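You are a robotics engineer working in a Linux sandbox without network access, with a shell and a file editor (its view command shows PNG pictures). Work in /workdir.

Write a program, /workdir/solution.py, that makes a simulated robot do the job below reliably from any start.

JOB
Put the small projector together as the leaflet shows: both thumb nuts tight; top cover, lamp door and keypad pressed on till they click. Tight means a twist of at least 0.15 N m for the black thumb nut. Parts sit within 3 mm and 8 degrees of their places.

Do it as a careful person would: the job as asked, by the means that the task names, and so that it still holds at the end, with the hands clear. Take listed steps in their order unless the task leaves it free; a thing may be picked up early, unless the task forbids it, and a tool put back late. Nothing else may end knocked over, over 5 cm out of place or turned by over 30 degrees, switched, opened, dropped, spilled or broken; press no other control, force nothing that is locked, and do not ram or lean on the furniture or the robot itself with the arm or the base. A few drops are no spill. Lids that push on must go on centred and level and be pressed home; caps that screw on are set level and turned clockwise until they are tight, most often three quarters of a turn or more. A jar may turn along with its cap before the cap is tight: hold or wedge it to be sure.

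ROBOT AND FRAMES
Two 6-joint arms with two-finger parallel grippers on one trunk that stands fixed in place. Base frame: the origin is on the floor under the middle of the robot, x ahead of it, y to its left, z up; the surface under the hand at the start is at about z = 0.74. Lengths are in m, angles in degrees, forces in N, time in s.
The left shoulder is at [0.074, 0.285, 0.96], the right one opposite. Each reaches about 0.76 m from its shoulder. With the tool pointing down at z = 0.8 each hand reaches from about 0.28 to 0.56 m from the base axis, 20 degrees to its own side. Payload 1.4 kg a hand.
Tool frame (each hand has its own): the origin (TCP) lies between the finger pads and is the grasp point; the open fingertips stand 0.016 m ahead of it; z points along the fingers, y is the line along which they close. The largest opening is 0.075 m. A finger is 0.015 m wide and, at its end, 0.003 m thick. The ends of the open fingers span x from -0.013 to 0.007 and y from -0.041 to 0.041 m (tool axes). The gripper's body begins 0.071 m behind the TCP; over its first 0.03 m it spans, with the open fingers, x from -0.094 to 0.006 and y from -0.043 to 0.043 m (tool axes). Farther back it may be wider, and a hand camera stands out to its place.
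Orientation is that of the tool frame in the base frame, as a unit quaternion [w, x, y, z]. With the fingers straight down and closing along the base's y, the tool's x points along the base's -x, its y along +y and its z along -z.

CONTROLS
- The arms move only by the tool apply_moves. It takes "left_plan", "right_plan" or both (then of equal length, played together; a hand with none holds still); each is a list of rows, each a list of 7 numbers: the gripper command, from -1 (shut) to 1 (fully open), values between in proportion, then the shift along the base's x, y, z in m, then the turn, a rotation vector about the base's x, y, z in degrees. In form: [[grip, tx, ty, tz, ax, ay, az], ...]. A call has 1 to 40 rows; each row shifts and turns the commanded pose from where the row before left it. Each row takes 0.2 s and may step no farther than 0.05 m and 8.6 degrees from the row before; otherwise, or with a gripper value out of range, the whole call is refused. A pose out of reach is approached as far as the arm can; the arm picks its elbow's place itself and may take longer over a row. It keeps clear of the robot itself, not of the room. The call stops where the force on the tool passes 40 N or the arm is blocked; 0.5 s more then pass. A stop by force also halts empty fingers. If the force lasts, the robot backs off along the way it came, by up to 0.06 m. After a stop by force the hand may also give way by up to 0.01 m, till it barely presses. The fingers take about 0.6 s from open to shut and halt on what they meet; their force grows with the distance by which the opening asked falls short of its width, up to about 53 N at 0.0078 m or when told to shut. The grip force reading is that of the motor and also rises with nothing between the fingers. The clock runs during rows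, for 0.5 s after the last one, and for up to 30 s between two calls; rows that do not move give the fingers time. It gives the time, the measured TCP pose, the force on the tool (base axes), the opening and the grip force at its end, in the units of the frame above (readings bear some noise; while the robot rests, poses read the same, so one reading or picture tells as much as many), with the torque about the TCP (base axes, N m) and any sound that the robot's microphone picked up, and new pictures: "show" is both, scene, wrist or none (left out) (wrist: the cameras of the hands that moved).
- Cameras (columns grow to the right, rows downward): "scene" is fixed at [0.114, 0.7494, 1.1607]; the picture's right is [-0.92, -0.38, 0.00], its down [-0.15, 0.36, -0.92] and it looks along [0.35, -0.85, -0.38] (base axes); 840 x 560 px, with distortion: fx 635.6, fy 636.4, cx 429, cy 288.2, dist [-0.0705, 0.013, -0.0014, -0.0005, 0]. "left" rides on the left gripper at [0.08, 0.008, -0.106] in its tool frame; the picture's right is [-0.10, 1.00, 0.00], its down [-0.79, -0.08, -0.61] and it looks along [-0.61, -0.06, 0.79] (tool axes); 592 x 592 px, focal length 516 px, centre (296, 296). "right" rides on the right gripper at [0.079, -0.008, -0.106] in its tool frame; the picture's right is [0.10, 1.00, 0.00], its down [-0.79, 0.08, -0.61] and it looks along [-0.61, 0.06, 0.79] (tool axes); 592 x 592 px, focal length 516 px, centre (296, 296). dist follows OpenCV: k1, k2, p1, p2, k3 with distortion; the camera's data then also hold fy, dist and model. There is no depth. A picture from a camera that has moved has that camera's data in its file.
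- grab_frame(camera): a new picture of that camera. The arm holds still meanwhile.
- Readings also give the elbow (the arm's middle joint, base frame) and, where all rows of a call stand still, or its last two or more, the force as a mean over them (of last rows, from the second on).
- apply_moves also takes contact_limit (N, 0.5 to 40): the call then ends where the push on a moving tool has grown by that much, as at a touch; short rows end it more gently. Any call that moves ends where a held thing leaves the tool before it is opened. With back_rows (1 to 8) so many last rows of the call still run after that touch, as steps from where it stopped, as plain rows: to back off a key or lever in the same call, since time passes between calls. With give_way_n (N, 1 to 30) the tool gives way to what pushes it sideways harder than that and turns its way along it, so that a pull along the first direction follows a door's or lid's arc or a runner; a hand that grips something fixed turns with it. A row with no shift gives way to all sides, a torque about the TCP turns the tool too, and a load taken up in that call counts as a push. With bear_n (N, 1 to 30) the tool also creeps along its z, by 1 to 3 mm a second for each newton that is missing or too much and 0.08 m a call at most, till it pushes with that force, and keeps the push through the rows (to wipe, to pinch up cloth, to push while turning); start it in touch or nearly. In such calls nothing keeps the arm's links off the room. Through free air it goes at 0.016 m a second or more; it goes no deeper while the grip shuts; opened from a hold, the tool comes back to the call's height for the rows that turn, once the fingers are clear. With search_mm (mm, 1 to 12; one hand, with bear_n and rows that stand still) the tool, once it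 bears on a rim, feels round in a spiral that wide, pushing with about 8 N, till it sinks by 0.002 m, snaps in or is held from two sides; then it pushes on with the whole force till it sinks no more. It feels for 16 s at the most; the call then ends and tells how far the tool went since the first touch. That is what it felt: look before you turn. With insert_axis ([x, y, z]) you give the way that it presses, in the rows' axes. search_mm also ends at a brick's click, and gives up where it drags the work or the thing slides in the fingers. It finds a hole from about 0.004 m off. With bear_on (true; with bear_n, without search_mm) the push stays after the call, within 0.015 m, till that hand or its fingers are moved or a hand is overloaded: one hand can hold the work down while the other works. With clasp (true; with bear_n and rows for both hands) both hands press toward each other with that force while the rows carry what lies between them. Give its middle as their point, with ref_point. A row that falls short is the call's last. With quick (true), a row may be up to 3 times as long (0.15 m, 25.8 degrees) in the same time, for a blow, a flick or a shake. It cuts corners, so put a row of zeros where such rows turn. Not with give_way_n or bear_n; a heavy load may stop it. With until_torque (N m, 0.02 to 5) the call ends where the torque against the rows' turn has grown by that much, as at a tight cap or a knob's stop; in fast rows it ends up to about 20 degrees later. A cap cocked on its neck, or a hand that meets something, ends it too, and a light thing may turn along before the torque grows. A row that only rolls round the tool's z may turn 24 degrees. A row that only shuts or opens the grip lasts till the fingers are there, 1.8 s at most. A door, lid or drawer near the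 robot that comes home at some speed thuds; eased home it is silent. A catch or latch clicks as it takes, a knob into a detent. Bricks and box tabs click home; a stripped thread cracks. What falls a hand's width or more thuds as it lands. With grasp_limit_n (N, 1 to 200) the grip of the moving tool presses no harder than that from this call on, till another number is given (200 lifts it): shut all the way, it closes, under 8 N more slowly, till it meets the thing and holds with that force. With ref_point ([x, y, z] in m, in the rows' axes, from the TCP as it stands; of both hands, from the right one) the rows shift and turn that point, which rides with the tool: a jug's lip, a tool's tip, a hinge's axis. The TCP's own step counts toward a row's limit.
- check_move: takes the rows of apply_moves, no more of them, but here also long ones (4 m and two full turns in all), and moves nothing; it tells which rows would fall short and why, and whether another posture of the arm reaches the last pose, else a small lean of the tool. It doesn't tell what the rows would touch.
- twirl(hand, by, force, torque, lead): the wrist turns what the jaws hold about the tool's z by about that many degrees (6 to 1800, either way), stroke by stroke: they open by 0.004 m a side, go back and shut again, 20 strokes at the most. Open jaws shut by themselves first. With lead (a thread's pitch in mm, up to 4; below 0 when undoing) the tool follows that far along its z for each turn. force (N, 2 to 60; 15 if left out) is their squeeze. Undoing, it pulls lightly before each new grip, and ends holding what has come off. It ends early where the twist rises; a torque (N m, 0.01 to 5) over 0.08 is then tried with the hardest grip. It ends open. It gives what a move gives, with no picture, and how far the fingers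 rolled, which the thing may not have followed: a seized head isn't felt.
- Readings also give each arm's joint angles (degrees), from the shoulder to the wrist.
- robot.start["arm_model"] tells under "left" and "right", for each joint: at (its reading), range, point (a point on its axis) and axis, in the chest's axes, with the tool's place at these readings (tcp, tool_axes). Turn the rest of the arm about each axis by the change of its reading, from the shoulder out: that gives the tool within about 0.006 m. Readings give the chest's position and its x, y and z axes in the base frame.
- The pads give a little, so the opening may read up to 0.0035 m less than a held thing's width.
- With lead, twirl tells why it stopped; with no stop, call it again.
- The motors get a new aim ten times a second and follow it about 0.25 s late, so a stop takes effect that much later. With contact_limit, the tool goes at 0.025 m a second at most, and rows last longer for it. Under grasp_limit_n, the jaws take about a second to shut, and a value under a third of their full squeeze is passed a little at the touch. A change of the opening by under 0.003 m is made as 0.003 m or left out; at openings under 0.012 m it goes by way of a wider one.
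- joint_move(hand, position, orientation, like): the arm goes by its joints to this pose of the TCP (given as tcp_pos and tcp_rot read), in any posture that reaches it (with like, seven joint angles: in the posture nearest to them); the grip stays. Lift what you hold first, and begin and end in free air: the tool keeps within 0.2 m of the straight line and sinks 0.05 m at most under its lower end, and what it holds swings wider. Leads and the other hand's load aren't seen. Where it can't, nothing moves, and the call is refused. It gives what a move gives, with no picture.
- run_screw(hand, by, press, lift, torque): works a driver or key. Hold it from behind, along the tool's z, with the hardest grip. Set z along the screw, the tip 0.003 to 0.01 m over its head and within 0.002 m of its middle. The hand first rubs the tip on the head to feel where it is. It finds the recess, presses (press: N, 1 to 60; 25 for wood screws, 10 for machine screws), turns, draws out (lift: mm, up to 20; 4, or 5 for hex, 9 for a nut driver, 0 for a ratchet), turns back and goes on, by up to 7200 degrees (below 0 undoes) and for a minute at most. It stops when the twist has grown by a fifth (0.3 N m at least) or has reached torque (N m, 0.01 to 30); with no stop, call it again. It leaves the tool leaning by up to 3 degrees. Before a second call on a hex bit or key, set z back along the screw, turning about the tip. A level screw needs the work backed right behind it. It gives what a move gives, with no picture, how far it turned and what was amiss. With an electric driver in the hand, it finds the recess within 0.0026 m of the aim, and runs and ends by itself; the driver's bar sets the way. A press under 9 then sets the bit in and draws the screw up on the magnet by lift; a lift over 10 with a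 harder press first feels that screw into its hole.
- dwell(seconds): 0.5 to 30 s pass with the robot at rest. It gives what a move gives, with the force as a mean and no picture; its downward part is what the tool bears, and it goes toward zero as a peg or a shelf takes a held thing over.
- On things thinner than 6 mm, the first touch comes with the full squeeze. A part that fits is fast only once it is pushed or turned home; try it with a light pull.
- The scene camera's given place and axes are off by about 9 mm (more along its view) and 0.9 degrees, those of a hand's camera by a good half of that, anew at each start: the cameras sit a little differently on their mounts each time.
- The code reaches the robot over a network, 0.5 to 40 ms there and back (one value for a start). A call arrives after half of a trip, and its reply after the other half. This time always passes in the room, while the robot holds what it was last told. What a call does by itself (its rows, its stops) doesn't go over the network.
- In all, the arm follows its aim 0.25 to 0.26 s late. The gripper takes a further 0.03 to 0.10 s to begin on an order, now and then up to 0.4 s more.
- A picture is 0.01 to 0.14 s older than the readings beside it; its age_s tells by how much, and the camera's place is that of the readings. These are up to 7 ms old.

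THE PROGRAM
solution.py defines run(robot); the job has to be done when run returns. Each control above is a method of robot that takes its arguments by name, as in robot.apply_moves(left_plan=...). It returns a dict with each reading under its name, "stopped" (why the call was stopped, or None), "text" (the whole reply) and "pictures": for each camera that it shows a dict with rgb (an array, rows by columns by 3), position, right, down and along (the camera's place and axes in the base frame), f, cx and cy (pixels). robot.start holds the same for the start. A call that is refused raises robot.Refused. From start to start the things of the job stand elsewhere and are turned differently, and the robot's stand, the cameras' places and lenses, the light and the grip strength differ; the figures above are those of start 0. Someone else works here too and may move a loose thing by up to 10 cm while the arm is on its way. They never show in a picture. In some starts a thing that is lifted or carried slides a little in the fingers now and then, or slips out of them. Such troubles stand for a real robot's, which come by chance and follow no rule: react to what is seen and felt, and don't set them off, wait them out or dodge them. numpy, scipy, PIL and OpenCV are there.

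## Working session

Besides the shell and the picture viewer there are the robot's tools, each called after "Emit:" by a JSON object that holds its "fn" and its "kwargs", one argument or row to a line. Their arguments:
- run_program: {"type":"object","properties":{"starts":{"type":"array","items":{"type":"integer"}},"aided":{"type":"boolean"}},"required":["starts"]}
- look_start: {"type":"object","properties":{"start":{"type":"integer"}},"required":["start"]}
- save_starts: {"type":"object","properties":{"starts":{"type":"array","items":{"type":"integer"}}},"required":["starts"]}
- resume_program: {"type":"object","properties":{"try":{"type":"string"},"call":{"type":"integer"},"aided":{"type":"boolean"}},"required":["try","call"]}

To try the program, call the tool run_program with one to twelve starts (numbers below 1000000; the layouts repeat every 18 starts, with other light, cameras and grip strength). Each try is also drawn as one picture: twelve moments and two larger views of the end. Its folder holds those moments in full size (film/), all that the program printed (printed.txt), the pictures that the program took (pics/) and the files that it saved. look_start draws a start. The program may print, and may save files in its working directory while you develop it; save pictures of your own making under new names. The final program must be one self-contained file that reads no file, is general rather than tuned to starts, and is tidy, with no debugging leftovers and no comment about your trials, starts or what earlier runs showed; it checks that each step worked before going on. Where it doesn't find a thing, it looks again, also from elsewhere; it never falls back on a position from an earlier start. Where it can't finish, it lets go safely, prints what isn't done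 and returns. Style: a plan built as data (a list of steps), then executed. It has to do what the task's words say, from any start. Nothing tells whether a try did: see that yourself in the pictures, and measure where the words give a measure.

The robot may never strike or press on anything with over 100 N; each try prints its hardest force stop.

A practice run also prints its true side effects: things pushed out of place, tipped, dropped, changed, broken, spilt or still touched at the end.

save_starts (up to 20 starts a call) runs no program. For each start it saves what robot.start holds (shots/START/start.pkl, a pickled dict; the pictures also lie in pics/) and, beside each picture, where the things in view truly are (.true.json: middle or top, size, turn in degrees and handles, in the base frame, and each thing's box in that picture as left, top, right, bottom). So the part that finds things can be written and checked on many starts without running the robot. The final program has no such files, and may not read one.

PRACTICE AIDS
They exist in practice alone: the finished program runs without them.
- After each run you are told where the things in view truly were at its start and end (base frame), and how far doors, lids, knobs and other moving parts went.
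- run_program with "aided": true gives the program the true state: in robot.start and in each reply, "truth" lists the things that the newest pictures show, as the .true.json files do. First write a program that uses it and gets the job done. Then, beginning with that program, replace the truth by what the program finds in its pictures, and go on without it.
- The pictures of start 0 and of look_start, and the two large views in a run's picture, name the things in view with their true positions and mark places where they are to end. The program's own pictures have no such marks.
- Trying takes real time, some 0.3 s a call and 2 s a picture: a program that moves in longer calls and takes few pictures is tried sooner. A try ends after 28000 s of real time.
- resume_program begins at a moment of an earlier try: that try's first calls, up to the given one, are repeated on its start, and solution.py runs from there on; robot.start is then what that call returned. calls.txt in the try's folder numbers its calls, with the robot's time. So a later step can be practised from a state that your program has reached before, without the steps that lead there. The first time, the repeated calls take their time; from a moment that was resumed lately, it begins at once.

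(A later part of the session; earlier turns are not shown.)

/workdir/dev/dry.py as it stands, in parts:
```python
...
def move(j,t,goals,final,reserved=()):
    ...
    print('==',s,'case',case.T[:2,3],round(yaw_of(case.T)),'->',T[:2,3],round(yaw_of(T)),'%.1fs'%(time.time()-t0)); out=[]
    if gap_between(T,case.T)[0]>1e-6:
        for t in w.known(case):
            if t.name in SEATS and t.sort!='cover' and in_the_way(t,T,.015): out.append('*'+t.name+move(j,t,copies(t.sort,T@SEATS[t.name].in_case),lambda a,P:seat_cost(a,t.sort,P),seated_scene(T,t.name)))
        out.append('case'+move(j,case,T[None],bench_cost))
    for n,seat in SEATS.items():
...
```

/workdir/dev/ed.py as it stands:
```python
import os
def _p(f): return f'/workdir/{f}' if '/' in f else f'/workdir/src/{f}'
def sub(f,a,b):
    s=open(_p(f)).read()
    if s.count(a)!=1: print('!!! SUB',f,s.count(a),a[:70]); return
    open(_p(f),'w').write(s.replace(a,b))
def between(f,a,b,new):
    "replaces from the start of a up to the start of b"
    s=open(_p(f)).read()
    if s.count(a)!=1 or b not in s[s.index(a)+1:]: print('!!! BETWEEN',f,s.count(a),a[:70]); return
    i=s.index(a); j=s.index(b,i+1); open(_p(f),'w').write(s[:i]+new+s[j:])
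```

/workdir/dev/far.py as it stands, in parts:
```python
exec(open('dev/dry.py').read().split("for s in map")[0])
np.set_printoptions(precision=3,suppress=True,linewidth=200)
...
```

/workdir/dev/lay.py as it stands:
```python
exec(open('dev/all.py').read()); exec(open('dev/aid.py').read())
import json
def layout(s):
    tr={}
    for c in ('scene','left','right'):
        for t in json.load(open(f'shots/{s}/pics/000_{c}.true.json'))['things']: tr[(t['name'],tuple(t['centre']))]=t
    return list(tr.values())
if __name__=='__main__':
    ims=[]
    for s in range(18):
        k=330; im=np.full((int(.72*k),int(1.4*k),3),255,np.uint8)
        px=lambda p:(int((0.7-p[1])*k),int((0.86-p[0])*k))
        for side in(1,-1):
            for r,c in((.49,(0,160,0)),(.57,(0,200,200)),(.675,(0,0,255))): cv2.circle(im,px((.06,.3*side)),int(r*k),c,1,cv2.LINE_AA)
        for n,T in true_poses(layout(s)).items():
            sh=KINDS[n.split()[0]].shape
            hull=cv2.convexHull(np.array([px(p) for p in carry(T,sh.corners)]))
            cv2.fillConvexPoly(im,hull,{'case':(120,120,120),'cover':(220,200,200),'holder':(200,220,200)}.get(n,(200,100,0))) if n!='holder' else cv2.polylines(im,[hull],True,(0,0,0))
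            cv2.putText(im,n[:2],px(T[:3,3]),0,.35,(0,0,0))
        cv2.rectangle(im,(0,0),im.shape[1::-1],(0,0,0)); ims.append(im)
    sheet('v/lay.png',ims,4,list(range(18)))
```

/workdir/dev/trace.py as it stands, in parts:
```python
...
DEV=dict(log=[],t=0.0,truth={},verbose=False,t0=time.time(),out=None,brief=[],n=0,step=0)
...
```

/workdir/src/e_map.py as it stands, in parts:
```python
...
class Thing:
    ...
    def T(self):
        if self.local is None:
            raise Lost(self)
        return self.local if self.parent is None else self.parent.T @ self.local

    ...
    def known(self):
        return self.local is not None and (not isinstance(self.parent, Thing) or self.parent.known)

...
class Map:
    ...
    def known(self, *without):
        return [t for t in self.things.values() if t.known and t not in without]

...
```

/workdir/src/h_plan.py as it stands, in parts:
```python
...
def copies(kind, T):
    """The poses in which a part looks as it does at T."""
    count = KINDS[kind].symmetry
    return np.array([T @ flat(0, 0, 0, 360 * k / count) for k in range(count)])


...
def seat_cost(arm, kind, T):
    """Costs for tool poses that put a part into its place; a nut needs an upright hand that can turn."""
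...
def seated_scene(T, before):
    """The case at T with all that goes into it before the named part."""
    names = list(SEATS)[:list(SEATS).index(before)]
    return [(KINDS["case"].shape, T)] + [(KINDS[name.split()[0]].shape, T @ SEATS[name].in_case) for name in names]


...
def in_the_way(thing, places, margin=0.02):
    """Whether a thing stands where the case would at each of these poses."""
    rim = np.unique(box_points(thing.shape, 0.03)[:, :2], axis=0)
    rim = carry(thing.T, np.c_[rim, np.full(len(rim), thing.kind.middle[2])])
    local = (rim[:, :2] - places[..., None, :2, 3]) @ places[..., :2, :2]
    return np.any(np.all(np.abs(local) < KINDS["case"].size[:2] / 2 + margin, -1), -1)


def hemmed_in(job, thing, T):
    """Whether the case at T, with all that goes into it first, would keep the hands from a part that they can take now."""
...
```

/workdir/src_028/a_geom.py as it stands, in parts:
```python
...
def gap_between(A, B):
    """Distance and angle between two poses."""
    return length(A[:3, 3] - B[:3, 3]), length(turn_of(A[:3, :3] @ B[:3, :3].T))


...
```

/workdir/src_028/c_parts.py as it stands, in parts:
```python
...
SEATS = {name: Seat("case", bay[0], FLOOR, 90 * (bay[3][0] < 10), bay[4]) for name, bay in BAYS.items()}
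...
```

```bash
cd /workdir && cat mkr.sh mk.sh && python - <<'E'
exec(open('dev/ed.py').read())
sub('dev/dry.py',"""    if gap_between(T,case.T)[0]>1e-6:
        for t in w.known(case):
            if t.name in SEATS and t.sort!='cover' and in_the_way(t,T,.015): out.append('*'+t.name+move(j,t,copies(t.sort,T@SEATS[t.name].in_case),lambda a,P:seat_cost(a,t.sort,P),seated_scene(T,t.name)))
        out.append('case'+move(j,case,T[None],bench_cost))""","""    moves=gap_between(T,case.T)[0]>1e-6; t1=time.time()
    for rep in range(2):
        for t in w.known(case):
            if t.name in SEATS and t.sort!='cover':
                a=moves and in_the_way(t,T,.015); b=not a and hemmed_in(j,t,T)
                if a or b: out.append(('*' if a else '#')+t.name+move(j,t,copies(t.sort,T@SEATS[t.name].in_case),lambda a,P:seat_cost(a,t.sort,P),seated_scene(T,t.name)))
    print('   clearing %.1fs'%(time.time()-t1),[o for o in out])
    if moves: out.append('case'+move(j,case,T[None],bench_cost))""")
E
(timeout 550 python dev/dry.py 11 0 1 2 3 4 5 6 7 > /tmp/dryA.txt 2>&1 &  timeout 550 python dev/dry.py 8 9 10 12 13 14 15 16 17 > /tmp/dryB.txt 2>&1; wait); cat /tmp/dryA.txt /tmp/dryB.txt
```

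```text
#!/bin/sh
# mkr.sh run start state files... : build with an embedded state; prints the call to resume from
cd /workdir; R=runs/$(printf %03d $1)_start$2; S=$R/state$3.pkl; shift; shift; shift
python - $S $R <<'P'
import sys,base64,zlib,pickle
b=open(sys.argv[1],'rb').read(); t=pickle.loads(b)['t']
open('/tmp/blob.py','w').write(f"\nimport base64,zlib\nBLOB=zlib.decompress(base64.b64decode({base64.b64encode(zlib.compress(b))!r}))\n")
L=[l.split() for l in open(sys.argv[2]+'/calls.txt')]; print(sys.argv[2],'t',t,[l for l in L if abs(float(l[1])-t)<0.7])
P
./mk.sh /tmp/blob.py "$@"
#!/bin/sh
cd /workdir; cat src/*.py "$@" > solution.py; python -c "import ast;ast.parse(open('solution.py').read())"
== 11 case [ 0.61 -0.15] -160 -> [ 0.46 -0.1 ] 105 1.3s
   clearing 0.4s ['*spacer 2 r-0(3.7)']
   *spacer 2 r-0(3.7) | optics r56(8.1) r-0 | lamp r32(4.4) r-0 | blower r38(4.4) r-0 | mains r38(5.0) r-0 | nut 1 l-0(3.1) r-0 | nut 2 l-0(3.1) r-0 | cover l25(6.0) l10 | door l-0(3.2) r-0 7.6s
== 0 case [ 0.42 -0.07] -96 -> [ 0.42 -0.08] 90 2.2s
   clearing 0.4s []
   fan r25(4.2) r-0 | nut 1 r25(3.6) r-0 | door l-20(4.2) r-0 4.3s
== 1 case [0.69 0.09] -107 -> [ 0.5  -0.44] 90 0.9s
   clearing 0.4s ['*blower r-0(4.4)']
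   case r44(7.5) | optics r38(7.9) r18 | fan r62(8.5) r18 | lamp r38(5.5) r-0 | mains r38(5.1) r-10 | speaker r38(4.8) r-0 | spacer 1 l-0(3.7) r-0 | video l50(7.7) r-20 | nut 1 r25(3.5) r-0 | nut 2 r32(3.7) r-0 | cover l62(8.9) r-10 | keypad l10(3.9) r-10 | door l10(4.6) r-10 7.3s
== 2 case [ 0.55 -0.1 ] -90 -> [ 0.46 -0.06] 90 1.3s
   clearing 0.8s ['*video l-0(4.2)', '*spacer 1 r-0(3.2)', '*nut 1 r-0(3.3)']
   *spacer 1 r-0(3.2) | *nut 1 r-0(3.3) | optics r50(10.1) r18 | blower r32(4.2) r-0 | ballast r56(6.5) r-0 | cover l32(5.7) l10 | door l-0(4.7) r-10 6.2s
== 3 case [ 0.57 -0.09] -89 -> [ 0.46 -0.08] 105 1.5s
   clearing 1.0s ['*speaker r-0(3.4)', '*spacer 2 r-0(3.8)', '*nut 2 r-0(3.3)']
   *spacer 2 r-0(3.8) | *nut 2 r-0(3.3) | optics r38(6.3) r-0 | blower r38(4.5) r-0 | mains r48(8.2) r-0 | nut 1 r44(4.6) r-0 | cover l38(6.5) l10 | door l-0(3.9) r-10 6.0s
== 4 case [ 0.56 -0.09] 90 -> [ 0.44 -0.08] 90 1.4s
   clearing 1.2s ['*optics r-0(5.3)', '*spacer 2 l-20(3.8)']
   *optics r-0(5.3) | *spacer 2 l-20(3.8) | blower r38(4.5) r-0 | mains r56(6.0) r-0 | spacer 1 r50(5.2) r-0 | nut 1 r56(6.5) r-0 | cover l32(5.5) l10 | door l-0(4.1) r-10 4.8s
== 5 case [0.55 0.  ] -90 -> [0.44 0.52] 90 1.2s
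   clearing 0.1s []
   wheel r-0(3.2) l-0 | optics r56(9.2) l-0 | fan r18(3.3) l-0 | lamp r38(4.2) l-0 | blower r-0(3.7) l-0 | ballast r-0(3.7) l-0 | filter r-0(4.8) l18 | speaker r50(6.2) l-0 | nut 1 r-0(3.0) l-0 5.6s
== 6 case [0.41 0.02] -90 -> [0.4 0. ] 75 1.9s
   clearing 0.3s []
   optics r32(6.1) r10 | fan r-0L(7.7) r50 r-0 | video l32(4.2) l-0 5.7s
== 7 case [0.62 0.02] 172 -> [ 0.46 -0.54] 75 1.3s
   clearing 0.1s []
   optics r50(8.5) r10 | mains r50(7.2) r-0 | nut 1 l-0(3.1) r-0 | nut 2 l-0(3.0) r-0 | cover l25(5.3) r-10 | keypad l-0(3.0) r-0 | door l-0(3.6) r-10 5.7s
== 8 case [ 0.55 -0.02] -90 -> [ 0.46 -0.5 ] 90 1.3s
   clearing 0.4s ['*mains r18(4.8)']
   blower r32(6.2) | ballast r44(6.0) r-0 | video l18(3.3) r-0 | nut 2 l-0(3.0) r-0 | cover l18(4.4) r-0 | keypad l-0(3.1) r-0 | door l-0(3.9) r-10 4.2s
== 9 case [ 0.5  -0.17] 166 -> [ 0.48 -0.18] 105 1.7s
   clearing 0.4s []
   cover l-10(5.5) r-10 | door l-0(3.0) r-0 3.5s
== 10 case [ 0.45 -0.05] -90 -> [ 0.44 -0.08] 120 2.0s
   clearing 1.2s ['*optics r-0(4.6)']
   video r32(5.3) r-0 | door l-0(3.1) r-0 4.3s
== 12 case [ 0.52 -0.07] 0 -> [ 0.38 -0.12] 90 1.8s
   clearing 1.0s ['*lamp r-0(3.2)', '*spacer 2 l-0(3.4)']
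   *spacer 2 l-0(3.4) | fan r44(4.8) r-0 | mains r38(5.0) r-0 | door l-0(3.0) r-0 4.4s
== 13 case [ 0.59 -0.06] 92 -> [ 0.42 -0.06] 90 1.5s
   clearing 0.7s ['*speaker l10(3.5)', '*spacer 2 l-0(3.4)']
   *spacer 2 l-0(3.4) | lamp r44(4.4) r-0 | ballast r25(3.9) r-0 | mains r50(7.2) r-0 | nut 1 r56(5.5) r-0 | cover l25(4.7) l-0 | door l-0(4.2) r-10 4.5s
== 14 case [0.67 0.04] 173 -> [ 0.5 -0.5] 90 0.9s
   clearing 0.3s ['*ballast r10(4.0)']
   fan r32(6.5) r-20 | lamp r64k(24.5) r18 | blower r50(8.6) r25 | mains r56(9.4) r-10 | spacer 2 l-0(3.5) r-0 | video l18(3.5) r-0 | nut 1 l-0(5.4) r-0 | nut 2 l-0(3.1) r-0 | cover l44(7.3) r10 | keypad l18(3.3) r-0 | door l18(4.8) r-10 8.9s
== 15 case [ 0.58 -0.07] 94 -> [ 0.4  -0.04] 105 2.0s
   clearing 0.6s ['*nut 1 r-0(3.0)', '*nut 2 r-0(3.0)']
   *nut 1 r-0(3.0) | *nut 2 r-0(3.0) | blower r32(4.1) r-0 | mains r44(4.4) r-0 3.8s
== 16 case [ 0.58 -0.03] -88 -> [ 0.46 -0.54] 75 1.3s
   clearing 0.3s []
   lamp r32(4.8) r-0 | mains r44(7.0) r-0 | spacer 1 r56(5.5) r-0 | video l10(3.5) r-0 | cover l44(6.2) r-0 | door l-0(3.6) r-10 3.8s
== 17 case [ 0.52 -0.06] -89 -> [ 0.44 -0.08] 90 1.2s
   clearing 0.6s ['*spacer 1 r-0(3.2)', '*nut 1 r-0(3.0)']
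   *spacer 1 r-0(3.2) | *nut 1 r-0(3.0) | lamp r50(4.9) r-0 | mains r46(8.0) r-0 | door l-0(3.9) r-10 4.1s
```

```bash
cd /workdir; cat > /tmp/p1.py <<'E'

DEV['stop']=17
E
./mkr.sh 28 9 15 dev/trace.py /tmp/p1.py
```

```text
runs/028_start9 t 756.8 [['500', '756.8', 's', 'apply_moves'], ['501', '756.8', 's', 'grab_frame']]
```

Emit:
{"fn": "resume_program", "kwargs": {
  "try": "runs/028_start9",
  "call": 501
}}

```text
start 9: the program ran to its end; ended at 1160 s after 253 calls; force stops 0; side effects: none; picture: runs/029_start9/film.png
truly, at the start (base frame, m): projector bottom case middle [0.496, -0.174, 0.764], turned 166.0 degrees; optical unit middle [0.337, -0.586, 0.761], turned 162.0 degrees; colour wheel cassette middle [0.34, -0.403, 0.771], turned -7.0 degrees; lamp cartridge middle [0.514, -0.571, 0.764], turned -162.0 degrees; exhaust fan middle [0.29, -0.223, 0.765], turned 99.0 degrees; lamp blower middle [0.302, -0.126, 0.748], turned 162.0 degrees; ballast card middle [0.408, -0.38, 0.762], turned 165.0 degrees; mains board middle [0.572, -0.369, 0.752], turned 71.0 degrees; small loudspeaker middle [0.484, -0.336, 0.755], turned -151.0 degrees; pleated filter middle [0.351, -0.319, 0.769], turned -7.0 degrees; video board middle [0.388, 0.021, 0.748], turned -86.0 degrees; board spacer middle [0.341, -0.258, 0.752], turned 69.0 degrees; board spacer middle [0.479, -0.396, 0.752], turned -62.0 degrees; black thumb nut middle [0.363, 0.129, 0.749], turned 28.0 degrees; black thumb nut middle [0.304, 0.163, 0.749], turned 15.0 degrees; projector top cover middle [0.522, 0.099, 0.761], turned -85.0 degrees
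truly, at the end (base frame, m): projector bottom case middle [0.476, -0.173, 0.764], turned 106.0 degrees; optical unit middle [0.511, -0.127, 0.769], turned 106.0 degrees; colour wheel cassette middle [0.505, -0.173, 0.771], turned 16.0 degrees; lamp cartridge middle [0.521, -0.208, 0.772], turned 106.0 degrees; exhaust fan middle [0.529, -0.25, 0.773], turned -164.0 degrees; lamp blower middle [0.467, -0.244, 0.756], turned -164.0 degrees; ballast card middle [0.432, -0.248, 0.766], turned -74.0 degrees; mains board middle [0.436, -0.164, 0.76], turned 106.0 degrees; small loudspeaker middle [0.417, -0.097, 0.763], turned 16.0 degrees; pleated filter middle [0.479, -0.081, 0.769], turned -164.0 degrees; video board middle [0.436, -0.164, 0.786], turned -74.0 degrees; black thumb nut middle [0.45, -0.213, 0.789], turned -102.0 degrees; black thumb nut middle [0.422, -0.114, 0.789], turned -177.0 degrees; projector top cover middle [0.522, 0.099, 0.761], turned -85.0 degrees; keypad middle [0.285, 0.011, 0.746], turned -126.0 degrees; slotted module holder middle [0.339, -0.402, 0.748], turned -96.0 degrees
FAILED put on the top cover stopped for the test
 16:xxxxxx | step 99 real 1167 cpu 22
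```

```bash
cd /workdir && grep -v "see#\|settled" runs/029_start9/trace.txt | cut -c1-190 | head -120
```

```text
 756.8 STEP 15 tighten the first thumb nut call 0
 772.0     closed 22.1 26.3
 777.3     stroke 214 0.02 (0,) [5, 9, 6] [-0.5  0.5 -3.7 -0.   1.1 -0. ] 8.1 0.06 22.1
 786.5     closed 21.4 27.2
 792.3     stroke 215 0.04 (0,) [3, 8, 11] [-1.4 -1.2 -3.4 -1.2  0.  -0. ] 5.2 0.11 20.5
 800.1     closed 21.4 25.9
 806.0     stroke 214 0.03 (0,) [7, 10, 11] [-1.6  0.3 -2.6 -0.5  0.4 -0. ] 7.2 0.11 20.7
 815.3     closed 21.6 26.6
 820.6     stroke 214 0.03 (0,) [10, 10, 11] [-1.1 -0.2 -3.4 -1.   0.7 -0. ] 6.9 0.11 21.4
 828.5     closed 21.9 27.1
 833.8     stroke 214 0.02 (0,) [7, 7, 10] [-0.4 -1.6 -3.3 -1.   0.5 -0. ] 5.6 0.1 22.1
 841.6     closed 21.6 26.4
 846.8     stroke 214 0.02 (0,) [10, 6, 5] [-1.  -0.  -3.2 -0.8  0.3 -0. ] 4.6 0.05 20.7
 854.6     closed 21.4 26.7
 859.9     stroke 214 0.04 (0,) [8, 12, 7] [-1.2 -1.6 -2.4 -1.1  0.4 -0. ] 7.5 0.07 20.7
 867.5     closed 21.6 26.8
 872.9     stroke 215 0.00 (0,) [7, 7, 3] [-0.5 -2.2 -3.1 -1.1  0.1 -0. ] 6.2 0.03 21.6
 882.1     closed 22.1 26.7
 887.3     stroke 214 0.02 (0,) [8, 10, 7] [-0.4  0.3 -1.  -0.3  0.5 -0. ] 8.0 0.07 22.1
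 895.1     closed 21.4 26.6
 900.8     stroke 213 0.21 (0,) [7, 14, 18] [-0.5 -2.2 -6.5 -1.1  0.2 -0. ] 6.1 0.29 21.9
 912.1     closed 21.6 26.5
 914.0     stroke 23 0.30 (1,) [7, 14, 18] [-0.5  1.3 -1.5  0.   0.8  0. ] 6.8 0.38 20.7
 916.9 STEP 16 put on the second thumb nut call 97
 916.9   PICK nut 2 right at [315.7 157.7] tilt -0 w 22 
 928.2     descended [-0.9 -1.2 -0.8 -0.3  0.1  0.2]
 929.7     closed 20.7 26.1
 930.6   INSERT nut 2 right tilt 0
 946.2     touches [ 1.   4.2 -1.9  0.1 -0.1  0.2]
 947.5     rim 808.2
 957.4     felt False [ 0.4 -1.9  6.4  0.1  0.2 -0.1] [-1.4, -0.9, 4.6] z 807.9
 957.4     touches [ 0.2 -1.5 -1.6  0.   0.4 -0.2]
 964.6     felt False [ 0.2 -1.6  6.9  0.1 -0.   0. ] [-5.3, -1.2, 5.3] z 808.1
 969.0     felt False [ 0.1 -1.   7.   0.1 -0.   0.2] [2.2, 2.1, 2.6] z 808.2
 973.5     felt False [-0.1 -1.4  7.1 -0.3  0.2  0. ] [4.6, 1.1, 6.1] z 808.3
 978.8     felt False [ 0.1 -0.6  5.9 -0.2  0.1  0.3] [-3.7, -1.5, 3.7] z 808.1
 984.8     felt False [ 0.1 -1.   5.8 -0.1  0.1  0. ] [1.6, 0.6, 6.2] z 807.9
 990.7     felt True [ 1.1 -0.4  3.   0.1 -0.3 -0.1] [-2.2, -1.1, 2.2] z 805.1
 991.5     closed 20.7 26.3
 994.4     stroke 85 0.07 () [8, 15, 11] [ 1.5 -0.6 -3.5 -0.4  0.5 -0. ] 6.2 0.11 20.7
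 997.8     seated [-0.5 -0.2  4.5  0.2 -0.6  5.5]
 997.8 STEP 17 tighten the second thumb nut call 156
1012.9     closed 20.9 26.4
1018.1     stroke 219 0.02 (0,) [9, 7, 10] [-0.4  0.2 -2.2 -0.4  0.3 -0. ] 6.7 0.1 20.7
1025.6     closed 21.2 26.1
1031.4     stroke 220 0.02 (0,) [5, 10, 10] [-0.2  0.1 -2.3 -0.6  0.4 -0. ] 7.2 0.1 20.7
1042.0     closed 21.2 26.2
1047.3     stroke 219 0.02 (0,) [7, 10, 10] [-0.4 -2.3 -1.7 -1.1  0.4 -0. ] 8.9 0.1 20.5
1054.7     closed 20.7 31.8
1060.0     stroke 219 0.00 (0,) [9, 9, 0] [-0.4 -3.2 -2.8 -1.2  0.4 -0. ] 7.6 0.0 20.5
1067.7     closed 20.9 26.8
1072.9     stroke 219 0.01 (0,) [10, 10, 10] [-0.9 -2.5 -2.6 -1.1  0.6 -0. ] 7.4 0.1 20.5
1080.4     closed 21.2 26.7
1086.2     stroke 219 0.00 (0,) [3, 9, 8] [-0.7 -1.6 -3.  -0.8  0.7 -0. ] 6.0 0.08 20.7
1093.8     closed 21.2 26.8
1099.7     stroke 219 0.04 (0,) [4, 5, 13] [-0.6 -2.3 -2.7 -0.8  0.5 -0. ] 5.8 0.13 20.7
1107.2     closed 21.2 26.5
1112.5     stroke 219 0.04 (0,) [11, 13, 9] [ 0.1 -2.6 -4.2 -1.   0.3 -0. ] 6.2 0.09 20.5
1119.9     closed 21.2 26.7
1125.8     stroke 220 0.02 (0,) [5, 6, 11] [-0.3 -2.5 -2.4 -1.1  0.4 -0. ] 5.2 0.11 20.5
1133.3     closed 21.2 26.8
1137.3     stroke 144 0.18 (0,) [6, 11, 18] [ 2.3 -1.3 -6.3 -0.7 -0.5 -0. ] 4.6 0.27 20.7
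1147.3     closed 21.2 26.6
1149.3     stroke 22 0.27 (1,) [6, 11, 18] [-0.8  1.  -2.4  0.3  0.8  0. ] 5.2 0.36 20.5
1152.7 STEP 99 take the hands clear call 251
```

```bash
cd /workdir; ./mk.sh dev/trace.py; rm -rf src_030; cp -r src src_030
```

```text
(no output)
```

Emit:
{"fn": "run_program", "kwargs": {
  "starts": [29,44,31,33]
}}

```text
start 29: the program ran to its end; ended at 900 s after 632 calls; force stops 0; side effects: none; picture: runs/030_start29/film.png
truly, at the start (base frame, m): projector bottom case middle [0.607, -0.149, 0.764], turned -160.0 degrees; optical unit middle [0.677, -0.541, 0.761], turned 29.0 degrees; colour wheel cassette middle [0.425, -0.355, 0.771], turned 0.0 degrees; lamp cartridge middle [0.578, -0.523, 0.764], turned 23.0 degrees; exhaust fan middle [0.427, -0.511, 0.765], turned -163.0 degrees; lamp blower middle [0.644, -0.431, 0.748], turned 1.0 degrees; ballast card middle [0.362, -0.457, 0.758], turned 133.0 degrees; mains board middle [0.633, -0.312, 0.752], turned 89.0 degrees; small loudspeaker middle [0.531, -0.445, 0.755], turned -14.0 degrees; pleated filter middle [0.425, -0.271, 0.769], turned 0.0 degrees; video board middle [0.382, 0.091, 0.748], turned -100.0 degrees; board spacer middle [0.371, -0.227, 0.752], turned -20.0 degrees; board spacer middle [0.386, -0.108, 0.752], turned -157.0 degrees; black thumb nut middle [0.36, 0.218, 0.749], turned -151.0 degrees; black thumb nut middle [0.445, 0.332, 0.749], turned 145.0 degrees; projector top cover middle [0.631, 0.148, 0.761], turned -6.0 degrees
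truly, at the end (base frame, m): projector bottom case middle [0.46, -0.099, 0.764], turned 105.0 degrees; optical unit middle [0.677, -0.541, 0.761], turned 29.0 degrees; colour wheel cassette middle [0.489, -0.099, 0.771], turned -165.0 degrees; lamp cartridge middle [0.578, -0.523, 0.764], turned 23.0 degrees; exhaust fan middle [0.427, -0.511, 0.765], turned -163.0 degrees; lamp blower middle [0.644, -0.431, 0.748], turned 1.0 degrees; ballast card middle [0.362, -0.457, 0.758], turned 133.0 degrees; mains board middle [0.633, -0.312, 0.752], turned 89.0 degrees; small loudspeaker middle [0.531, -0.445, 0.755], turned -14.0 degrees; pleated filter middle [0.425, -0.271, 0.769], turned 0.0 degrees; video board middle [0.382, 0.091, 0.748], turned -100.0 degrees; board spacer middle [0.371, -0.227, 0.752], turned -20.0 degrees; board spacer middle [0.544, -0.335, 0.752], turned 141.0 degrees; black thumb nut middle [0.36, 0.218, 0.749], turned -151.0 degrees; black thumb nut middle [0.445, 0.332, 0.749], turned 145.0 degrees; projector top cover middle [0.631, 0.148, 0.761], turned -6.0 degrees
Could not fit the optical unit: the optical unit is nowhere to be seen. Neither this nor the 20 steps after it are done.
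 0:32v 1:FFgTFFhFFhFFhF 2:FFF 3:FF | step 99 real 815 cpu 128

start 44: the program ran to its end; ended at 1585 s after 1064 calls; force stops 0; side effects: none; picture: runs/030_start44/film.png
truly, at the start (base frame, m): projector bottom case middle [0.545, -0.023, 0.764], turned -90.0 degrees; optical unit middle [0.549, -0.211, 0.761], turned -160.0 degrees; colour wheel cassette middle [0.423, -0.27, 0.771], turned -2.0 degrees; lamp cartridge middle [0.546, -0.327, 0.764], turned 177.0 degrees; exhaust fan middle [0.423, -0.228, 0.773], turned 32.0 degrees; lamp blower middle [0.659, -0.194, 0.748], turned 79.0 degrees; ballast card middle [0.703, -0.417, 0.758], turned 170.0 degrees; mains board middle [0.491, -0.483, 0.752], turned -108.0 degrees; small loudspeaker middle [0.425, -0.067, 0.755], turned 136.0 degrees; pleated filter middle [0.426, -0.186, 0.769], turned -2.0 degrees; video board middle [0.446, 0.198, 0.748], turned -104.0 degrees; board spacer middle [0.444, 0.066, 0.752], turned 23.0 degrees; board spacer middle [0.41, -0.023, 0.752], turned 108.0 degrees; black thumb nut middle [0.398, 0.058, 0.749], turned 105.0 degrees; black thumb nut middle [0.38, 0.234, 0.749], turned 172.0 degrees; projector top cover middle [0.598, 0.249, 0.761], turned -88.0 degrees
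truly, at the end (base frame, m): projector bottom case middle [0.456, -0.527, 0.764], turned 75.0 degrees; projector top cover middle [0.456, -0.527, 0.786], turned 75.0 degrees; lamp door middle [0.477, -0.58, 0.81], turned 75.0 degrees; keypad middle [0.43, -0.489, 0.807], turned 75.0 degrees; slotted module holder middle [0.422, -0.27, 0.748], turned -92.0 degrees
The projector is put together.
 0:16v 1:hh 6:hTTgFh 7:h 13:h 16:hx 18:h 20:hx 22:hx | step 99 real 1770 cpu 109

start 31: the program ran to its end; ended at 1604 s after 1078 calls; force stops 0; side effects: none; picture: runs/030_start31/film.png
truly, at the start (base frame, m): projector bottom case middle [0.589, -0.061, 0.764], turned 92.0 degrees; optical unit middle [0.537, -0.242, 0.761], turned -51.0 degrees; colour wheel cassette middle [0.401, -0.291, 0.771], turned 3.0 degrees; lamp cartridge middle [0.693, -0.372, 0.764], turned -6.0 degrees; exhaust fan middle [0.496, -0.365, 0.765], turned 144.0 degrees; lamp blower middle [0.413, -0.487, 0.748], turned 56.0 degrees; ballast card middle [0.581, -0.422, 0.758], turned -102.0 degrees; mains board middle [0.706, -0.242, 0.752], turned 81.0 degrees; small loudspeaker middle [0.452, 0.007, 0.755], turned -104.0 degrees; pleated filter middle [0.397, -0.207, 0.769], turned 3.0 degrees; video board middle [0.47, 0.134, 0.748], turned -72.0 degrees; board spacer middle [0.378, 0.232, 0.752], turned 161.0 degrees; board spacer middle [0.378, -0.041, 0.752], turned -90.0 degrees; black thumb nut middle [0.708, -0.043, 0.749], turned 71.0 degrees; black thumb nut middle [0.529, 0.348, 0.749], turned -129.0 degrees; projector top cover middle [0.631, 0.184, 0.761], turned -102.0 degrees
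truly, at the end (base frame, m): projector bottom case middle [0.457, -0.555, 0.764], turned 74.0 degrees; projector top cover middle [0.457, -0.555, 0.786], turned 74.0 degrees; lamp door middle [0.477, -0.609, 0.81], turned 74.0 degrees; keypad middle [0.431, -0.517, 0.807], turned -106.0 degrees; slotted module holder middle [0.401, -0.291, 0.748], turned -87.0 degrees
The projector is put together.
 0:14v 1:hh 3:TgF 5:h 7:h 8:h 11:h 13:hx 14:h 16:h 18:h 22:h | step 99 real 1815 cpu 105

start 33: the program ran to its end; ended at 1494 s after 997 calls; force stops 0; side effects: none; picture: runs/030_start33/film.png
truly, at the start (base frame, m): projector bottom case middle [0.582, -0.067, 0.764], turned 94.0 degrees; optical unit middle [0.458, -0.251, 0.761], turned 149.0 degrees; colour wheel cassette middle [0.352, -0.301, 0.771], turned 4.0 degrees; lamp cartridge middle [0.33, -0.481, 0.764], turned 124.0 degrees; exhaust fan middle [0.477, -0.4, 0.765], turned -36.0 degrees; lamp blower middle [0.611, -0.429, 0.748], turned 93.0 degrees; ballast card middle [0.476, -0.459, 0.758], turned -147.0 degrees; mains board middle [0.701, -0.272, 0.752], turned -6.0 degrees; small loudspeaker middle [0.534, -0.266, 0.755], turned -104.0 degrees; pleated filter middle [0.346, -0.217, 0.769], turned 4.0 degrees; video board middle [0.454, 0.179, 0.748], turned 69.0 degrees; board spacer middle [0.543, 0.112, 0.752], turned 79.0 degrees; board spacer middle [0.313, -0.158, 0.752], turned 94.0 degrees; black thumb nut middle [0.445, -0.148, 0.749], turned 111.0 degrees; black thumb nut middle [0.463, -0.094, 0.749], turned -79.0 degrees; projector top cover middle [0.647, 0.34, 0.761], turned 175.0 degrees
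truly, at the end (base frame, m): projector bottom case middle [0.441, -0.553, 0.764], turned 60.0 degrees; optical unit middle [0.499, -0.546, 0.769], turned 60.0 degrees; mains board middle [0.42, -0.518, 0.76], turned -120.0 degrees; board spacer middle [0.395, -0.562, 0.766], turned -21.0 degrees; projector top cover middle [0.441, -0.553, 0.786], turned 60.0 degrees; lamp door middle [0.447, -0.609, 0.81], turned 60.0 degrees; keypad middle [0.426, -0.509, 0.807], turned -120.0 degrees; slotted module holder middle [0.351, -0.301, 0.748], turned -86.0 degrees
The projector is put together.
 0:18v 1:TTgFhh 8:h 12:h 13:h 14:x 18:h 22:xxx | step 99 real 1703 cpu 118
```

```bash
cd /workdir; cat src/c_parts.py
```

```text
# ---------------------------------------------- the parts and the gripper (mm)

BOTH = (1, -1)
BLACK, WHITE, FINGER_GREY = (36, 38, 41), (208, 214, 222), (62, 63, 68)
CASE_GREY, HOLDER_GREY = (172, 175, 182), (168, 172, 175)
FEET, FLOOR, BOSS, RIM, POST_TOP, STUD_TOP = 5.0, 8.0, 14.0, 23.8, 31.0, 48.0
BOARD_LEVEL, NUT_LEVEL, COVER_HEIGHT = 38.0, 39.6, 43.0
STUDS = [(-31, 36), (72, 36)]
WALLS = [(105, (72, 75)), ((-105, 14), (-75, -72)), ((56, 105), (-75, -72)), ((-105, -102), 75), ((102, 105), 75)]

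# bay: middle, half size of the label, its colour, half size of the part, height of the brackets
BAYS = {
    "wheel": ((-8, -28), (5.5, 16), (55, 58, 60), (4, 22), 12),
    "optics": ((35, -28), (22, 8), (112, 114, 118), (28, 23), 5),
    "fan": ((-88, -30), (8, 19), (50, 52, 54), (7.5, 25), 12),
    "lamp": ((-46, -34), (17, 8), (215, 115, 70), (23, 23), 5),
    "blower": ((-66, 28), (17, 8), (70, 92, 158), (23, 23), 5),
    "ballast": ((-60, 63), (22, 4), (135, 55, 55), (28, 2.5), 12),
    "mains": ((20, 36), (34, 8), (165, 137, 75), (40, 25), 5),
    "filter": ((88, -28), (6.5, 19), (215, 218, 214), (5, 25), 12),
    "speaker": ((90, 36), (7.5, 12), (95, 77, 62), (6, 18), 12),
}
SLOTS = {"fan": -84, "speaker": -42, "wheel": 0, "ballast": 42, "filter": 84}


def brackets(middle, half, span, colour, trust):
    """Four corner brackets round a part; those of a slim part join into two clips."""
    (x, y), a, b = middle, half[0] + 0.45, half[1] + 0.45
    leg_x, leg_y = (a, 4) if a < 10 else (4, b) if b < 10 else (7, 7)
    solids = []
    for s in BOTH:
        for t in BOTH:
            solids += [box((x + s * a, x + s * (a + 2.9)), (y + t * (b - leg_y), y + t * (b + 2.9)), span, colour, 0.6, trust),
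                       box((x + s * (a - leg_x), x + s * (a + 2.9)), (y + t * b, y + t * (b + 2.9)), span, colour, 0.6, trust)]
    return solids


def case_solids(parts=0):
    """The case; its floor gets less light the more parts it holds."""
    dim, wall = lambda colour: np.multiply(colour, 1 - 0.05 * parts), (FEET + 1, RIM)
    solids = [box(105, 75, (FEET, FLOOR - 0.1), CASE_GREY, trust=0), box(102, 72, (FEET + 1, FLOOR), dim(CASE_GREY), trust=0)]
    solids += [box(x, y, wall, CASE_GREY, 0.5) for x, y in WALLS]
    solids += [box((s * 95, s * 102), (t * 65, t * 72), (FEET + 1, POST_TOP), CASE_GREY, 1.4, 0.5) for s in BOTH for t in BOTH]
    for (x, y), (a, b), colour, half, height in BAYS.values():
        solids.append(box((x - a, x + a), (y - b, y + b), (FLOOR, FLOOR + 0.1), dim(colour)))
        solids += brackets((x, y), half, (FLOOR, FLOOR + height), dim(CASE_GREY) * 0.93, 0.7 - 0.03 * parts)
    for stud in STUDS:
        solids += [rod(stud, 4.2, (FLOOR, BOSS), dim(CASE_GREY), trust=0.3),
                   rod(stud, 2.4, (FLOOR, STUD_TOP), (190, 192, 195), bevel=0.8, trust=0.3, n=10)]
    return solids


def cover_solids():
    top = (COVER_HEIGHT - 3, COVER_HEIGHT)
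    strips = [(104.6, (-74.6, -58)), ((-104.6, -72), (-58, -10)), ((-20, 104.6), (-58, -10)), (104.6, (-10, 22)),
              ((-104.6, 8), (22, 48)), ((52, 104.6), (22, 48)), (104.6, (48, 74.6))]
    return ([box(x, y, top, WHITE) for x, y in strips] + [box(x, y, (0, top[0]), WHITE, 0.3) for x, y in WALLS]
            + [box((14, 56), (-75, -72), (24, top[0]), WHITE, 0.3)])


def holder_solids():
    solids = [box(38, 105, (2.7, FLOOR), HOLDER_GREY, 0.5)]
    for name, y in SLOTS.items():
        solids += brackets((0, y), sorted(BAYS[name][3], reverse=True), (FLOOR, 16), HOLDER_GREY, 0.3)
    return solids


def leaflet_solids():
    """The leaflet leans back on its stand by 30 degrees."""
    return [Solid(*(rectangle((z * 0.577, z * 0.577 + 5), 220, z) for z in (low, low + 26)), (235, 235, 235), trust=0)
            for low in range(0, 260, 26)]


def wheel_solids():
    solids = [box(22, 4, (0, 46), BLACK, 0.4), rod((0, 25), 6, 4.2, (185, 188, 188), 1, trust=0.4)]
    for k, colour in enumerate([(95, 95, 195), (80, 160, 100), (190, 95, 95)] * 2):
        arc = np.radians(60 * k + np.arange(0, 61, 15))
        for s in BOTH:
            sector = [(0, 25), *np.c_[-s * 17 * np.cos(arc), 25 + 17 * np.sin(arc)]]
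            solids.append(prism(sector, (s * 3.5, s * 4.1), colour, 1, trust=0.4))
    return solids


def optics_solids():
    solids = [box(28, 23, (0, 34), (116, 122, 130), 0.6), box(20, (-2.7, 21.3), (34, 43), (110, 116, 121), trust=0.2)]
    solids += [rod((0, 19), radius, span, colour, 1, bevel) for radius, span, colour, bevel in (
        (13, (-23, -35), BLACK, 0), (15, (-35, -44.5), (50, 54, 58), 0), (16.4, (-44.5, -60.4), (54, 58, 63), 1))]
    return solids + [rod((s * 22, -16), 2.8, (34, 35), (165, 170, 175), trust=0.2, n=10) for s in BOTH]


def mains_solids():
    solids = [box(40, 25, (0, 2), (135, 115, 72), 0.2), box(13.7, 5.3, (2, 22.5), (48, 50, 48), 0.3),
              box(10.8, 13, (2, 21.3), (165, 148, 62), 1.8, 0.5)]
    for s in BOTH:
        solids += [rod((s * 27, s * 11), 6.7, (2, 20), (58, 66, 100), bevel=0.5),
                   rod((s * 27, s * 11), 5.7, (19, 20.1), (155, 166, 175), trust=0.5),
                   box((s * 19, s * 35), (-s * 7, -s * 17), (2, 16.8), (120, 124, 126), trust=0.3)]
    return solids


def video_solids():
    solids = [box(60, 22, (0, 1.6), (60, 112, 78), 0.1), box(12, 11.7, (1.6, 16), (24, 27, 27))]
    for s in BOTH:
        solids += [box((s * 18.5, s * 31.5), (s * 3.5, s * 16.5), (1.6, 4), (40, 43, 43)),
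                   box((s * 18, s * 36), (-s * 12, -s * 18), (1.6, 7), (185, 190, 172), 0.4, 0.3),
                   rod((s * 51.5, 0), 2.8, (1, 1.65), (50, 72, 90), trust=0.3)]
    return solids


def keypad_solids():
    solids = [box(24.5, 15.5, (4.7, 11), (38, 41, 46), 1.4), box(21.5, 12.5, (0, 4.7), (12, 16, 22)),
              rod((0, 0), 5, (10, 12), (48, 88, 160))]
    return solids + [box((s * 11, s * 21), (t * 3, t * 11), (10, 12), (122, 128, 138), 0.1) for s in BOTH for t in BOTH]


class Kind:
    """A kind of thing: its title, its model, and how many turns about z leave it looking the same."""

    def __init__(self, title, solids, symmetry):
        self.title, self.shape, self.symmetry = title, Shape(solids, 0.8 if len(solids) < 12 else 1.2), symmetry
        self.size = self.shape.high - self.shape.low
        self.middle = (self.shape.high + self.shape.low) / 2


ROUND = 24
KINDS = {
    "case": Kind("bottom case", case_solids(), 1),
    "cover": Kind("top cover", cover_solids(), 1),
    "holder": Kind("module holder", holder_solids(), 1),
    "leaflet": Kind("leaflet", leaflet_solids(), 1),
    "wheel": Kind("colour wheel", wheel_solids(), 2),
    "optics": Kind("optical unit", optics_solids(), 1),
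    "fan": Kind("exhaust fan", [box(25, 7.5, (0, 50), (30, 33, 37), 0.4),
                                rod((0, 25), 8, (0, -7.6), (165, 175, 180), 1, trust=0.1)], 1),
    "lamp": Kind("lamp", [box(23, 23, (0, 35), BLACK, 0.4), box(4, 17, (35, 48), (145, 76, 46), 1),
                          rod((0, 18.6), 14.4, 23.3, (103, 150, 200), 0), box(15, 23.3, (9, 29), (108, 116, 120), trust=0)], 2),
    "ballast": Kind("ballast card", [box(28, 2.5, (0, 36), (128, 60, 60), 0.4), box(4.2, 6, (9, 32), (145, 150, 162), 0.5, 0.5)]
                    + [box((s * 6.5, s * 20), 6.1, (8.4, 28), (150, 125, 58), 0.6) for s in BOTH], 2),
    "blower": Kind("blower", [box(23, 23, (0, 15.8), (57, 79, 128), 0.5), rod((0, 0), 19, (15, 16), (64, 69, 75)),
                              rod((0, 0), 9.1, (15, 17), (180, 188, 195))], 4),
    "mains": Kind("mains board", mains_solids(), 2),
    "filter": Kind("filter", [box(25, 5, (0, 42), WHITE, 0.4), box(20.7, 5.1, (4, 37.8), (140, 143, 135))], 2),
    "speaker": Kind("loudspeaker", [box(18, 6, (0, 30), (84, 73, 70), 0.5), rod((0, 15.5), 12.1, 6.2, BLACK, 1)], 2),
    "spacer": Kind("spacer", [rod((0, 0), 6, (0, 24), (210, 218, 222)), rod((0, 0), 2.85, (23, 24.05), (113, 115, 115))], ROUND),
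    "video": Kind("video board", video_solids(), 2),
    "nut": Kind("thumb nut", [rod((0, 0), 11.4, (8.4, 18), (36, 39, 43)), rod((0, 0), 7.4, (0, 8.4), (12, 15, 19)),
                              rod((0, 0), 2.6, (17, 18.05), (7, 7, 8))], ROUND),
    "keypad": Kind("keypad", keypad_solids(), 2),
    "door": Kind("lamp door", [box(28.5, 26.5, (6, 8.2), (150, 156, 166), 0.35), box(15.2, 3.4, (8.2, 19), (150, 156, 166), 1, 0.5),
                               box(25.5, 23.5, (0, 6), (50, 58, 68), trust=0.3)], 2),
}


class Seat:
    """A part's place: what takes it, its pose there, and from what height (mm) on it is guided."""

    def __init__(self, host, spot, z, yaw, entry, depth=0.0):
        self.host, self.S = host, flat(spot[0] / 1000, spot[1] / 1000, z / 1000, yaw)
        self.entry, self.depth, self.shallow = entry / 1000, depth / 1000, entry - depth < 4.5 or host == "cover"
        self.in_case = raised(self.S, RIM / 1000 * (host == "cover"))


SEATS = {name: Seat("case", bay[0], FLOOR, 90 * (bay[3][0] < 10), bay[4]) for name, bay in BAYS.items()}
SEATS.update({f"spacer {k}": Seat("case", stud, BOSS, 0, STUD_TOP - BOSS, 12) for k, stud in enumerate(STUDS, 1)})
SEATS["video"] = Seat("case", np.mean(STUDS, 0), BOARD_LEVEL, 0, STUD_TOP - BOARD_LEVEL)
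SEATS.update({f"nut {k}": Seat("case", stud, NUT_LEVEL, 0, STUD_TOP - NUT_LEVEL, 5.6) for k, stud in enumerate(STUDS, 1)})
SEATS["cover"] = Seat("case", (0, 0), RIM, 0, POST_TOP - RIM)
SEATS["keypad"] = Seat("cover", (30, 35), COVER_HEIGHT - 4.7, 0, 4.7)
SEATS["door"] = Seat("cover", (-46, -34), COVER_HEIGHT - 6, 0, 6)

# z, x from, x to, and the y of a finger's inner and outer side beyond half the opening
FINGER_SECTIONS = [(16, -5, 7, 0, 2.5), (0, -18.7, 7.4, 0.5, 5.3), (-12.5, -29.4, 7.7, 0.9, 7.4),
                   (-30, -44, 8.1, 2, 14.1), (-45.6, -64, 8.5, 3, 20.1), (-64.4, -97, 9, 4.2, 26)]


def gripper_shape(opening, margin=0.0):
    """The fingers and their rail in the tool's frame; with a margin they only serve to hide things."""
    half = opening * 500
    solids = [box((-100, 17), 70, (-80, -68), FINGER_GREY, trust=0)]
    for s in BOTH:
        rings = [rectangle((x0 - margin, x1 + margin), (s * (half + y0 - margin), s * (half + y1 + margin)), z + margin)
                 for z, x0, x1, y0, y1 in FINGER_SECTIONS]
        solids += [Solid(rings[k], rings[k + 1], FINGER_GREY, trust=float(k < 3 and not margin)) for k in range(5)]
    return Shape(solids, 0.6)
```

```bash
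cd /workdir && grep -n "scan#\|CHART\|FIND\|TROUBLE\|FORGET\|STEP" runs/030_start29/trace.txt | cut -c1-210 | head -70
```

```text
1:   0.0 STEP 0 find all the parts call 0
2:  10.8     scan#0 right mains:1.5 keypad:1.8 spacer 1:1.9 wheel:2.8 spacer 2:1.8 filter:2.4 speaker:1.6 holder:2.4 | missing 11
3:  22.5     scan#1 right cover:2.9 keypad:2.3 | missing 10
4:  32.3     scan#2 right case:2.2 mains:1.5 keypad:2.3 blower:2.5 cover:2.9 speaker:1.6 | missing 8
5:  41.0     scan#3 right door:2.5 keypad:2.3 nut 1:2.0 cover:2.9 video:2.0 | missing 5
6:  51.9     scan#4 left  | missing 5
7:  57.1     scan#5 left door:2.7 cover:3.1 nut 2:1.9 | missing 4
8:  65.0     scan#6 left mains:1.5 keypad:2.3 cover:3.1 case:2.2 | missing 4
9:  71.1     scan#7 left mains:1.5 keypad:2.3 wheel:2.8 spacer 2:1.8 filter:2.4 speaker:1.6 case:2.2 cover:3.1 spacer 1:1.9 video:2.0 holder:2.4 | missing 4
10:  76.7     scan#8 left door:2.7 mains:1.5 keypad:2.3 nut 1:2.0 cover:3.1 nut 2:1.9 case:2.2 video:2.0 | missing 4
11:  81.3     scan#9 left cover:3.1 door:2.7 | missing 4
12:  84.9     scan#10 left keypad:2.3 cover:3.1 case:2.2 | missing 4
13:  88.8     scan#11 left mains:1.5 keypad:2.3 fan:1.7 wheel:2.8 spacer 2:1.8 filter:2.4 case:2.2 speaker:1.6 blower:2.5 cover:3.1 spacer 1:1.9 ballast:1.7 holder:2.4 | missing 2
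14:  99.2     scan#12 right speaker:1.6 mains:1.5 blower:2.5 wheel:2.8 filter:2.4 ballast:1.7 case:2.2 holder:2.4 | missing 2
15: 103.2     scan#13 right speaker:1.6 mains:1.5 blower:2.5 case:2.2 holder:2.4 | missing 2
16: 106.0     scan#14 right mains:1.5 keypad:2.3 blower:2.5 cover:3.1 case:2.2 holder:2.4 | missing 2
17: 110.3     scan#15 right speaker:1.6 mains:1.5 blower:2.5 wheel:2.8 ballast:1.7 filter:2.4 case:2.2 holder:2.4 | missing 2
18: 114.2     scan#16 right mains:1.5 blower:2.5 cover:3.1 case:2.2 | missing 2
19: 116.9     scan#17 right mains:1.5 keypad:2.3 cover:3.1 case:2.2 | missing 2
20: 120.3     scan#18 right mains:1.5 keypad:2.3 cover:3.1 case:2.2 | missing 2
21: 123.6     scan#19 right mains:1.5 cover:3.1 case:2.2 | missing 2
22: 130.4     scan#20 left door:2.7 nut 2:1.9 | missing 2
23: 133.7     scan#21 left cover:3.1 door:2.7 | missing 2
24: 137.2     scan#22 left cover:3.1 door:2.7 | missing 2
25: 139.8     scan#23 left door:2.7 keypad:2.3 cover:3.1 case:2.2 | missing 2
26: 145.7     scan#24 left mains:1.5 keypad:2.3 nut 2:1.9 wheel:2.8 spacer 2:1.8 filter:2.4 case:2.2 speaker:1.6 door:2.7 blower:2.5 nut 1:2.0 cover:3.1 holder:2.4 spacer 1:1.9 video:2.0 | missing 2
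27: 154.0     scan#25 left  | missing 2
28: 157.2     scan#26 left door:2.7 | missing 2
29: 162.2     scan#27 left case:2.2 cover:3.1 | missing 2
30: 164.6     scan#28 left keypad:2.3 cover:3.1 case:2.2 | missing 2
31: 167.7     scan#29 left mains:1.5 keypad:2.3 blower:2.5 cover:3.1 case:2.2 video:2.0 | missing 2
32: 172.3     scan#30 left mains:1.5 wheel:2.8 spacer 2:1.8 filter:2.4 case:2.2 speaker:1.6 blower:2.5 holder:2.4 spacer 1:1.9 ballast:1.7 fan:1.7 | missing 2
33: 177.6     scan#31 left  | missing 2
34: 177.6   CHART ['optics', 'lamp'] {'case': (605, -149, 740, -160, 0), 'cover': (629, 149, 740, -6, 0), 'holder': (423, -355, 740, 0, 0), 'leaflet': (772, -64, 740, 3, 0), 'wheel': (424, -355, 748, 0, 0), 'fa
35: 177.6 STEP 1 set the bottom case where the hands can work in it call 109
36: 177.6   FIND case ['optics', 'lamp']
37: 180.4     scan#32 left door:2.7 cover:3.1 nut 2:1.9 | missing 2
38: 184.8     scan#33 left mains:1.5 keypad:2.3 wheel:2.8 spacer 2:1.8 filter:2.4 case:2.2 speaker:1.6 door:2.7 blower:2.5 cover:3.1 holder:2.4 spacer 1:1.9 video:2.0 | missing 2
39: 188.0     scan#34 left mains:1.5 keypad:2.3 wheel:2.8 spacer 2:1.8 filter:2.4 case:2.2 speaker:1.6 blower:2.5 holder:2.4 cover:3.1 spacer 1:1.9 ballast:1.7 fan:1.7 | missing 2
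40: 192.1     scan#35 left cover:3.1 door:2.7 | missing 2
41: 196.6     scan#36 left door:2.7 nut 1:2.0 cover:3.1 nut 2:1.9 | missing 2
42: 200.2     scan#37 left  | missing 2
43: 203.7     scan#38 left mains:1.5 keypad:2.3 cover:3.1 case:2.2 | missing 2
44: 211.7     scan#39 right speaker:1.6 mains:1.5 blower:2.5 fan:1.7 wheel:2.8 ballast:1.7 filter:2.4 case:2.2 holder:2.4 | missing 2
45: 215.9     scan#40 right mains:1.5 blower:2.5 case:2.2 | missing 2
46: 219.3     scan#41 right mains:1.5 blower:2.5 holder:2.4 wheel:2.8 ballast:1.7 speaker:1.6 fan:1.7 | missing 2
47: 226.7     scan#42 right mains:1.5 keypad:2.3 nut 2:1.9 wheel:2.8 spacer 2:1.8 filter:2.4 case:2.2 door:2.7 nut 1:2.0 holder:2.4 cover:3.1 spacer 1:1.9 video:2.0 | missing 2
48: 231.0     scan#43 right door:2.7 nut 1:2.0 cover:3.1 nut 2:1.9 video:2.0 | missing 2
49: 235.4     scan#44 right mains:1.5 keypad:2.3 cover:3.1 case:2.2 | missing 2
50: 239.2     scan#45 right mains:1.5 blower:2.5 | missing 2
51: 242.9     scan#46 right speaker:1.6 mains:1.5 blower:2.5 fan:1.7 wheel:2.8 ballast:1.7 filter:2.4 case:2.2 holder:2.4 | missing 2
52: 246.3     scan#47 right speaker:1.6 mains:1.5 blower:2.5 case:2.2 holder:2.4 | missing 2
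53: 252.5     scan#48 left door:2.7 nut 2:1.9 | missing 2
54: 255.3     scan#49 left  | missing 2
55: 258.6     scan#50 left cover:3.1 door:2.7 | missing 2
56: 262.4     scan#51 left  | missing 2
57: 266.6     scan#52 left keypad:2.3 cover:3.1 case:2.2 | missing 2
58: 271.2     scan#53 left mains:1.5 keypad:2.3 fan:1.7 wheel:2.8 spacer 2:1.8 filter:2.4 case:2.2 speaker:1.6 nut 1:2.0 cover:3.1 spacer 1:1.9 video:2.0 ballast:1.7 holder:2.4 | missing 2
59: 275.7     scan#54 left mains:1.5 wheel:2.8 spacer 2:1.8 filter:2.4 case:2.2 speaker:1.6 blower:2.5 holder:2.4 spacer 1:1.9 ballast:1.7 fan:1.7 | missing 2
60: 283.3     scan#55 left door:2.7 nut 2:1.9 nut 1:2.0 | missing 2
61: 287.8     scan#56 left door:2.7 keypad:2.3 cover:3.1 case:2.2 | missing 2
62: 290.9     scan#57 left cover:3.1 door:2.7 | missing 2
63: 296.6     scan#58 right ballast:1.7 speaker:1.6 holder:2.4 fan:1.7 | missing 2
64: 299.9     scan#59 right speaker:1.6 mains:1.5 blower:2.5 case:2.2 | missing 2
65: 302.2     scan#60 right speaker:1.6 mains:1.5 blower:2.5 case:2.2 | missing 2
66: 305.2     scan#61 right mains:1.5 cover:3.1 case:2.2 | missing 2
67: 307.7     scan#62 right mains:1.5 keypad:2.3 cover:3.1 case:2.2 | missing 2
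68: 312.4     scan#63 right mains:1.5 keypad:2.3 wheel:2.8 spacer 2:1.8 filter:2.4 speaker:1.6 case:2.2 cover:3.1 spacer 1:1.9 video:2.0 ballast:1.7 holder:2.4 | missing 2
69: 316.3     scan#64 right mains:1.5 keypad:2.3 nut 2:1.9 wheel:2.8 spacer 2:1.8 filter:2.4 case:2.2 door:2.7 cover:3.1 spacer 1:1.9 video:2.0 holder:2.4 | missing 2
70: 320.0     scan#65 right door:2.7 keypad:2.3 nut 1:2.0 cover:3.1 nut 2:1.9 case:2.2 video:2.0 | missing 2
```

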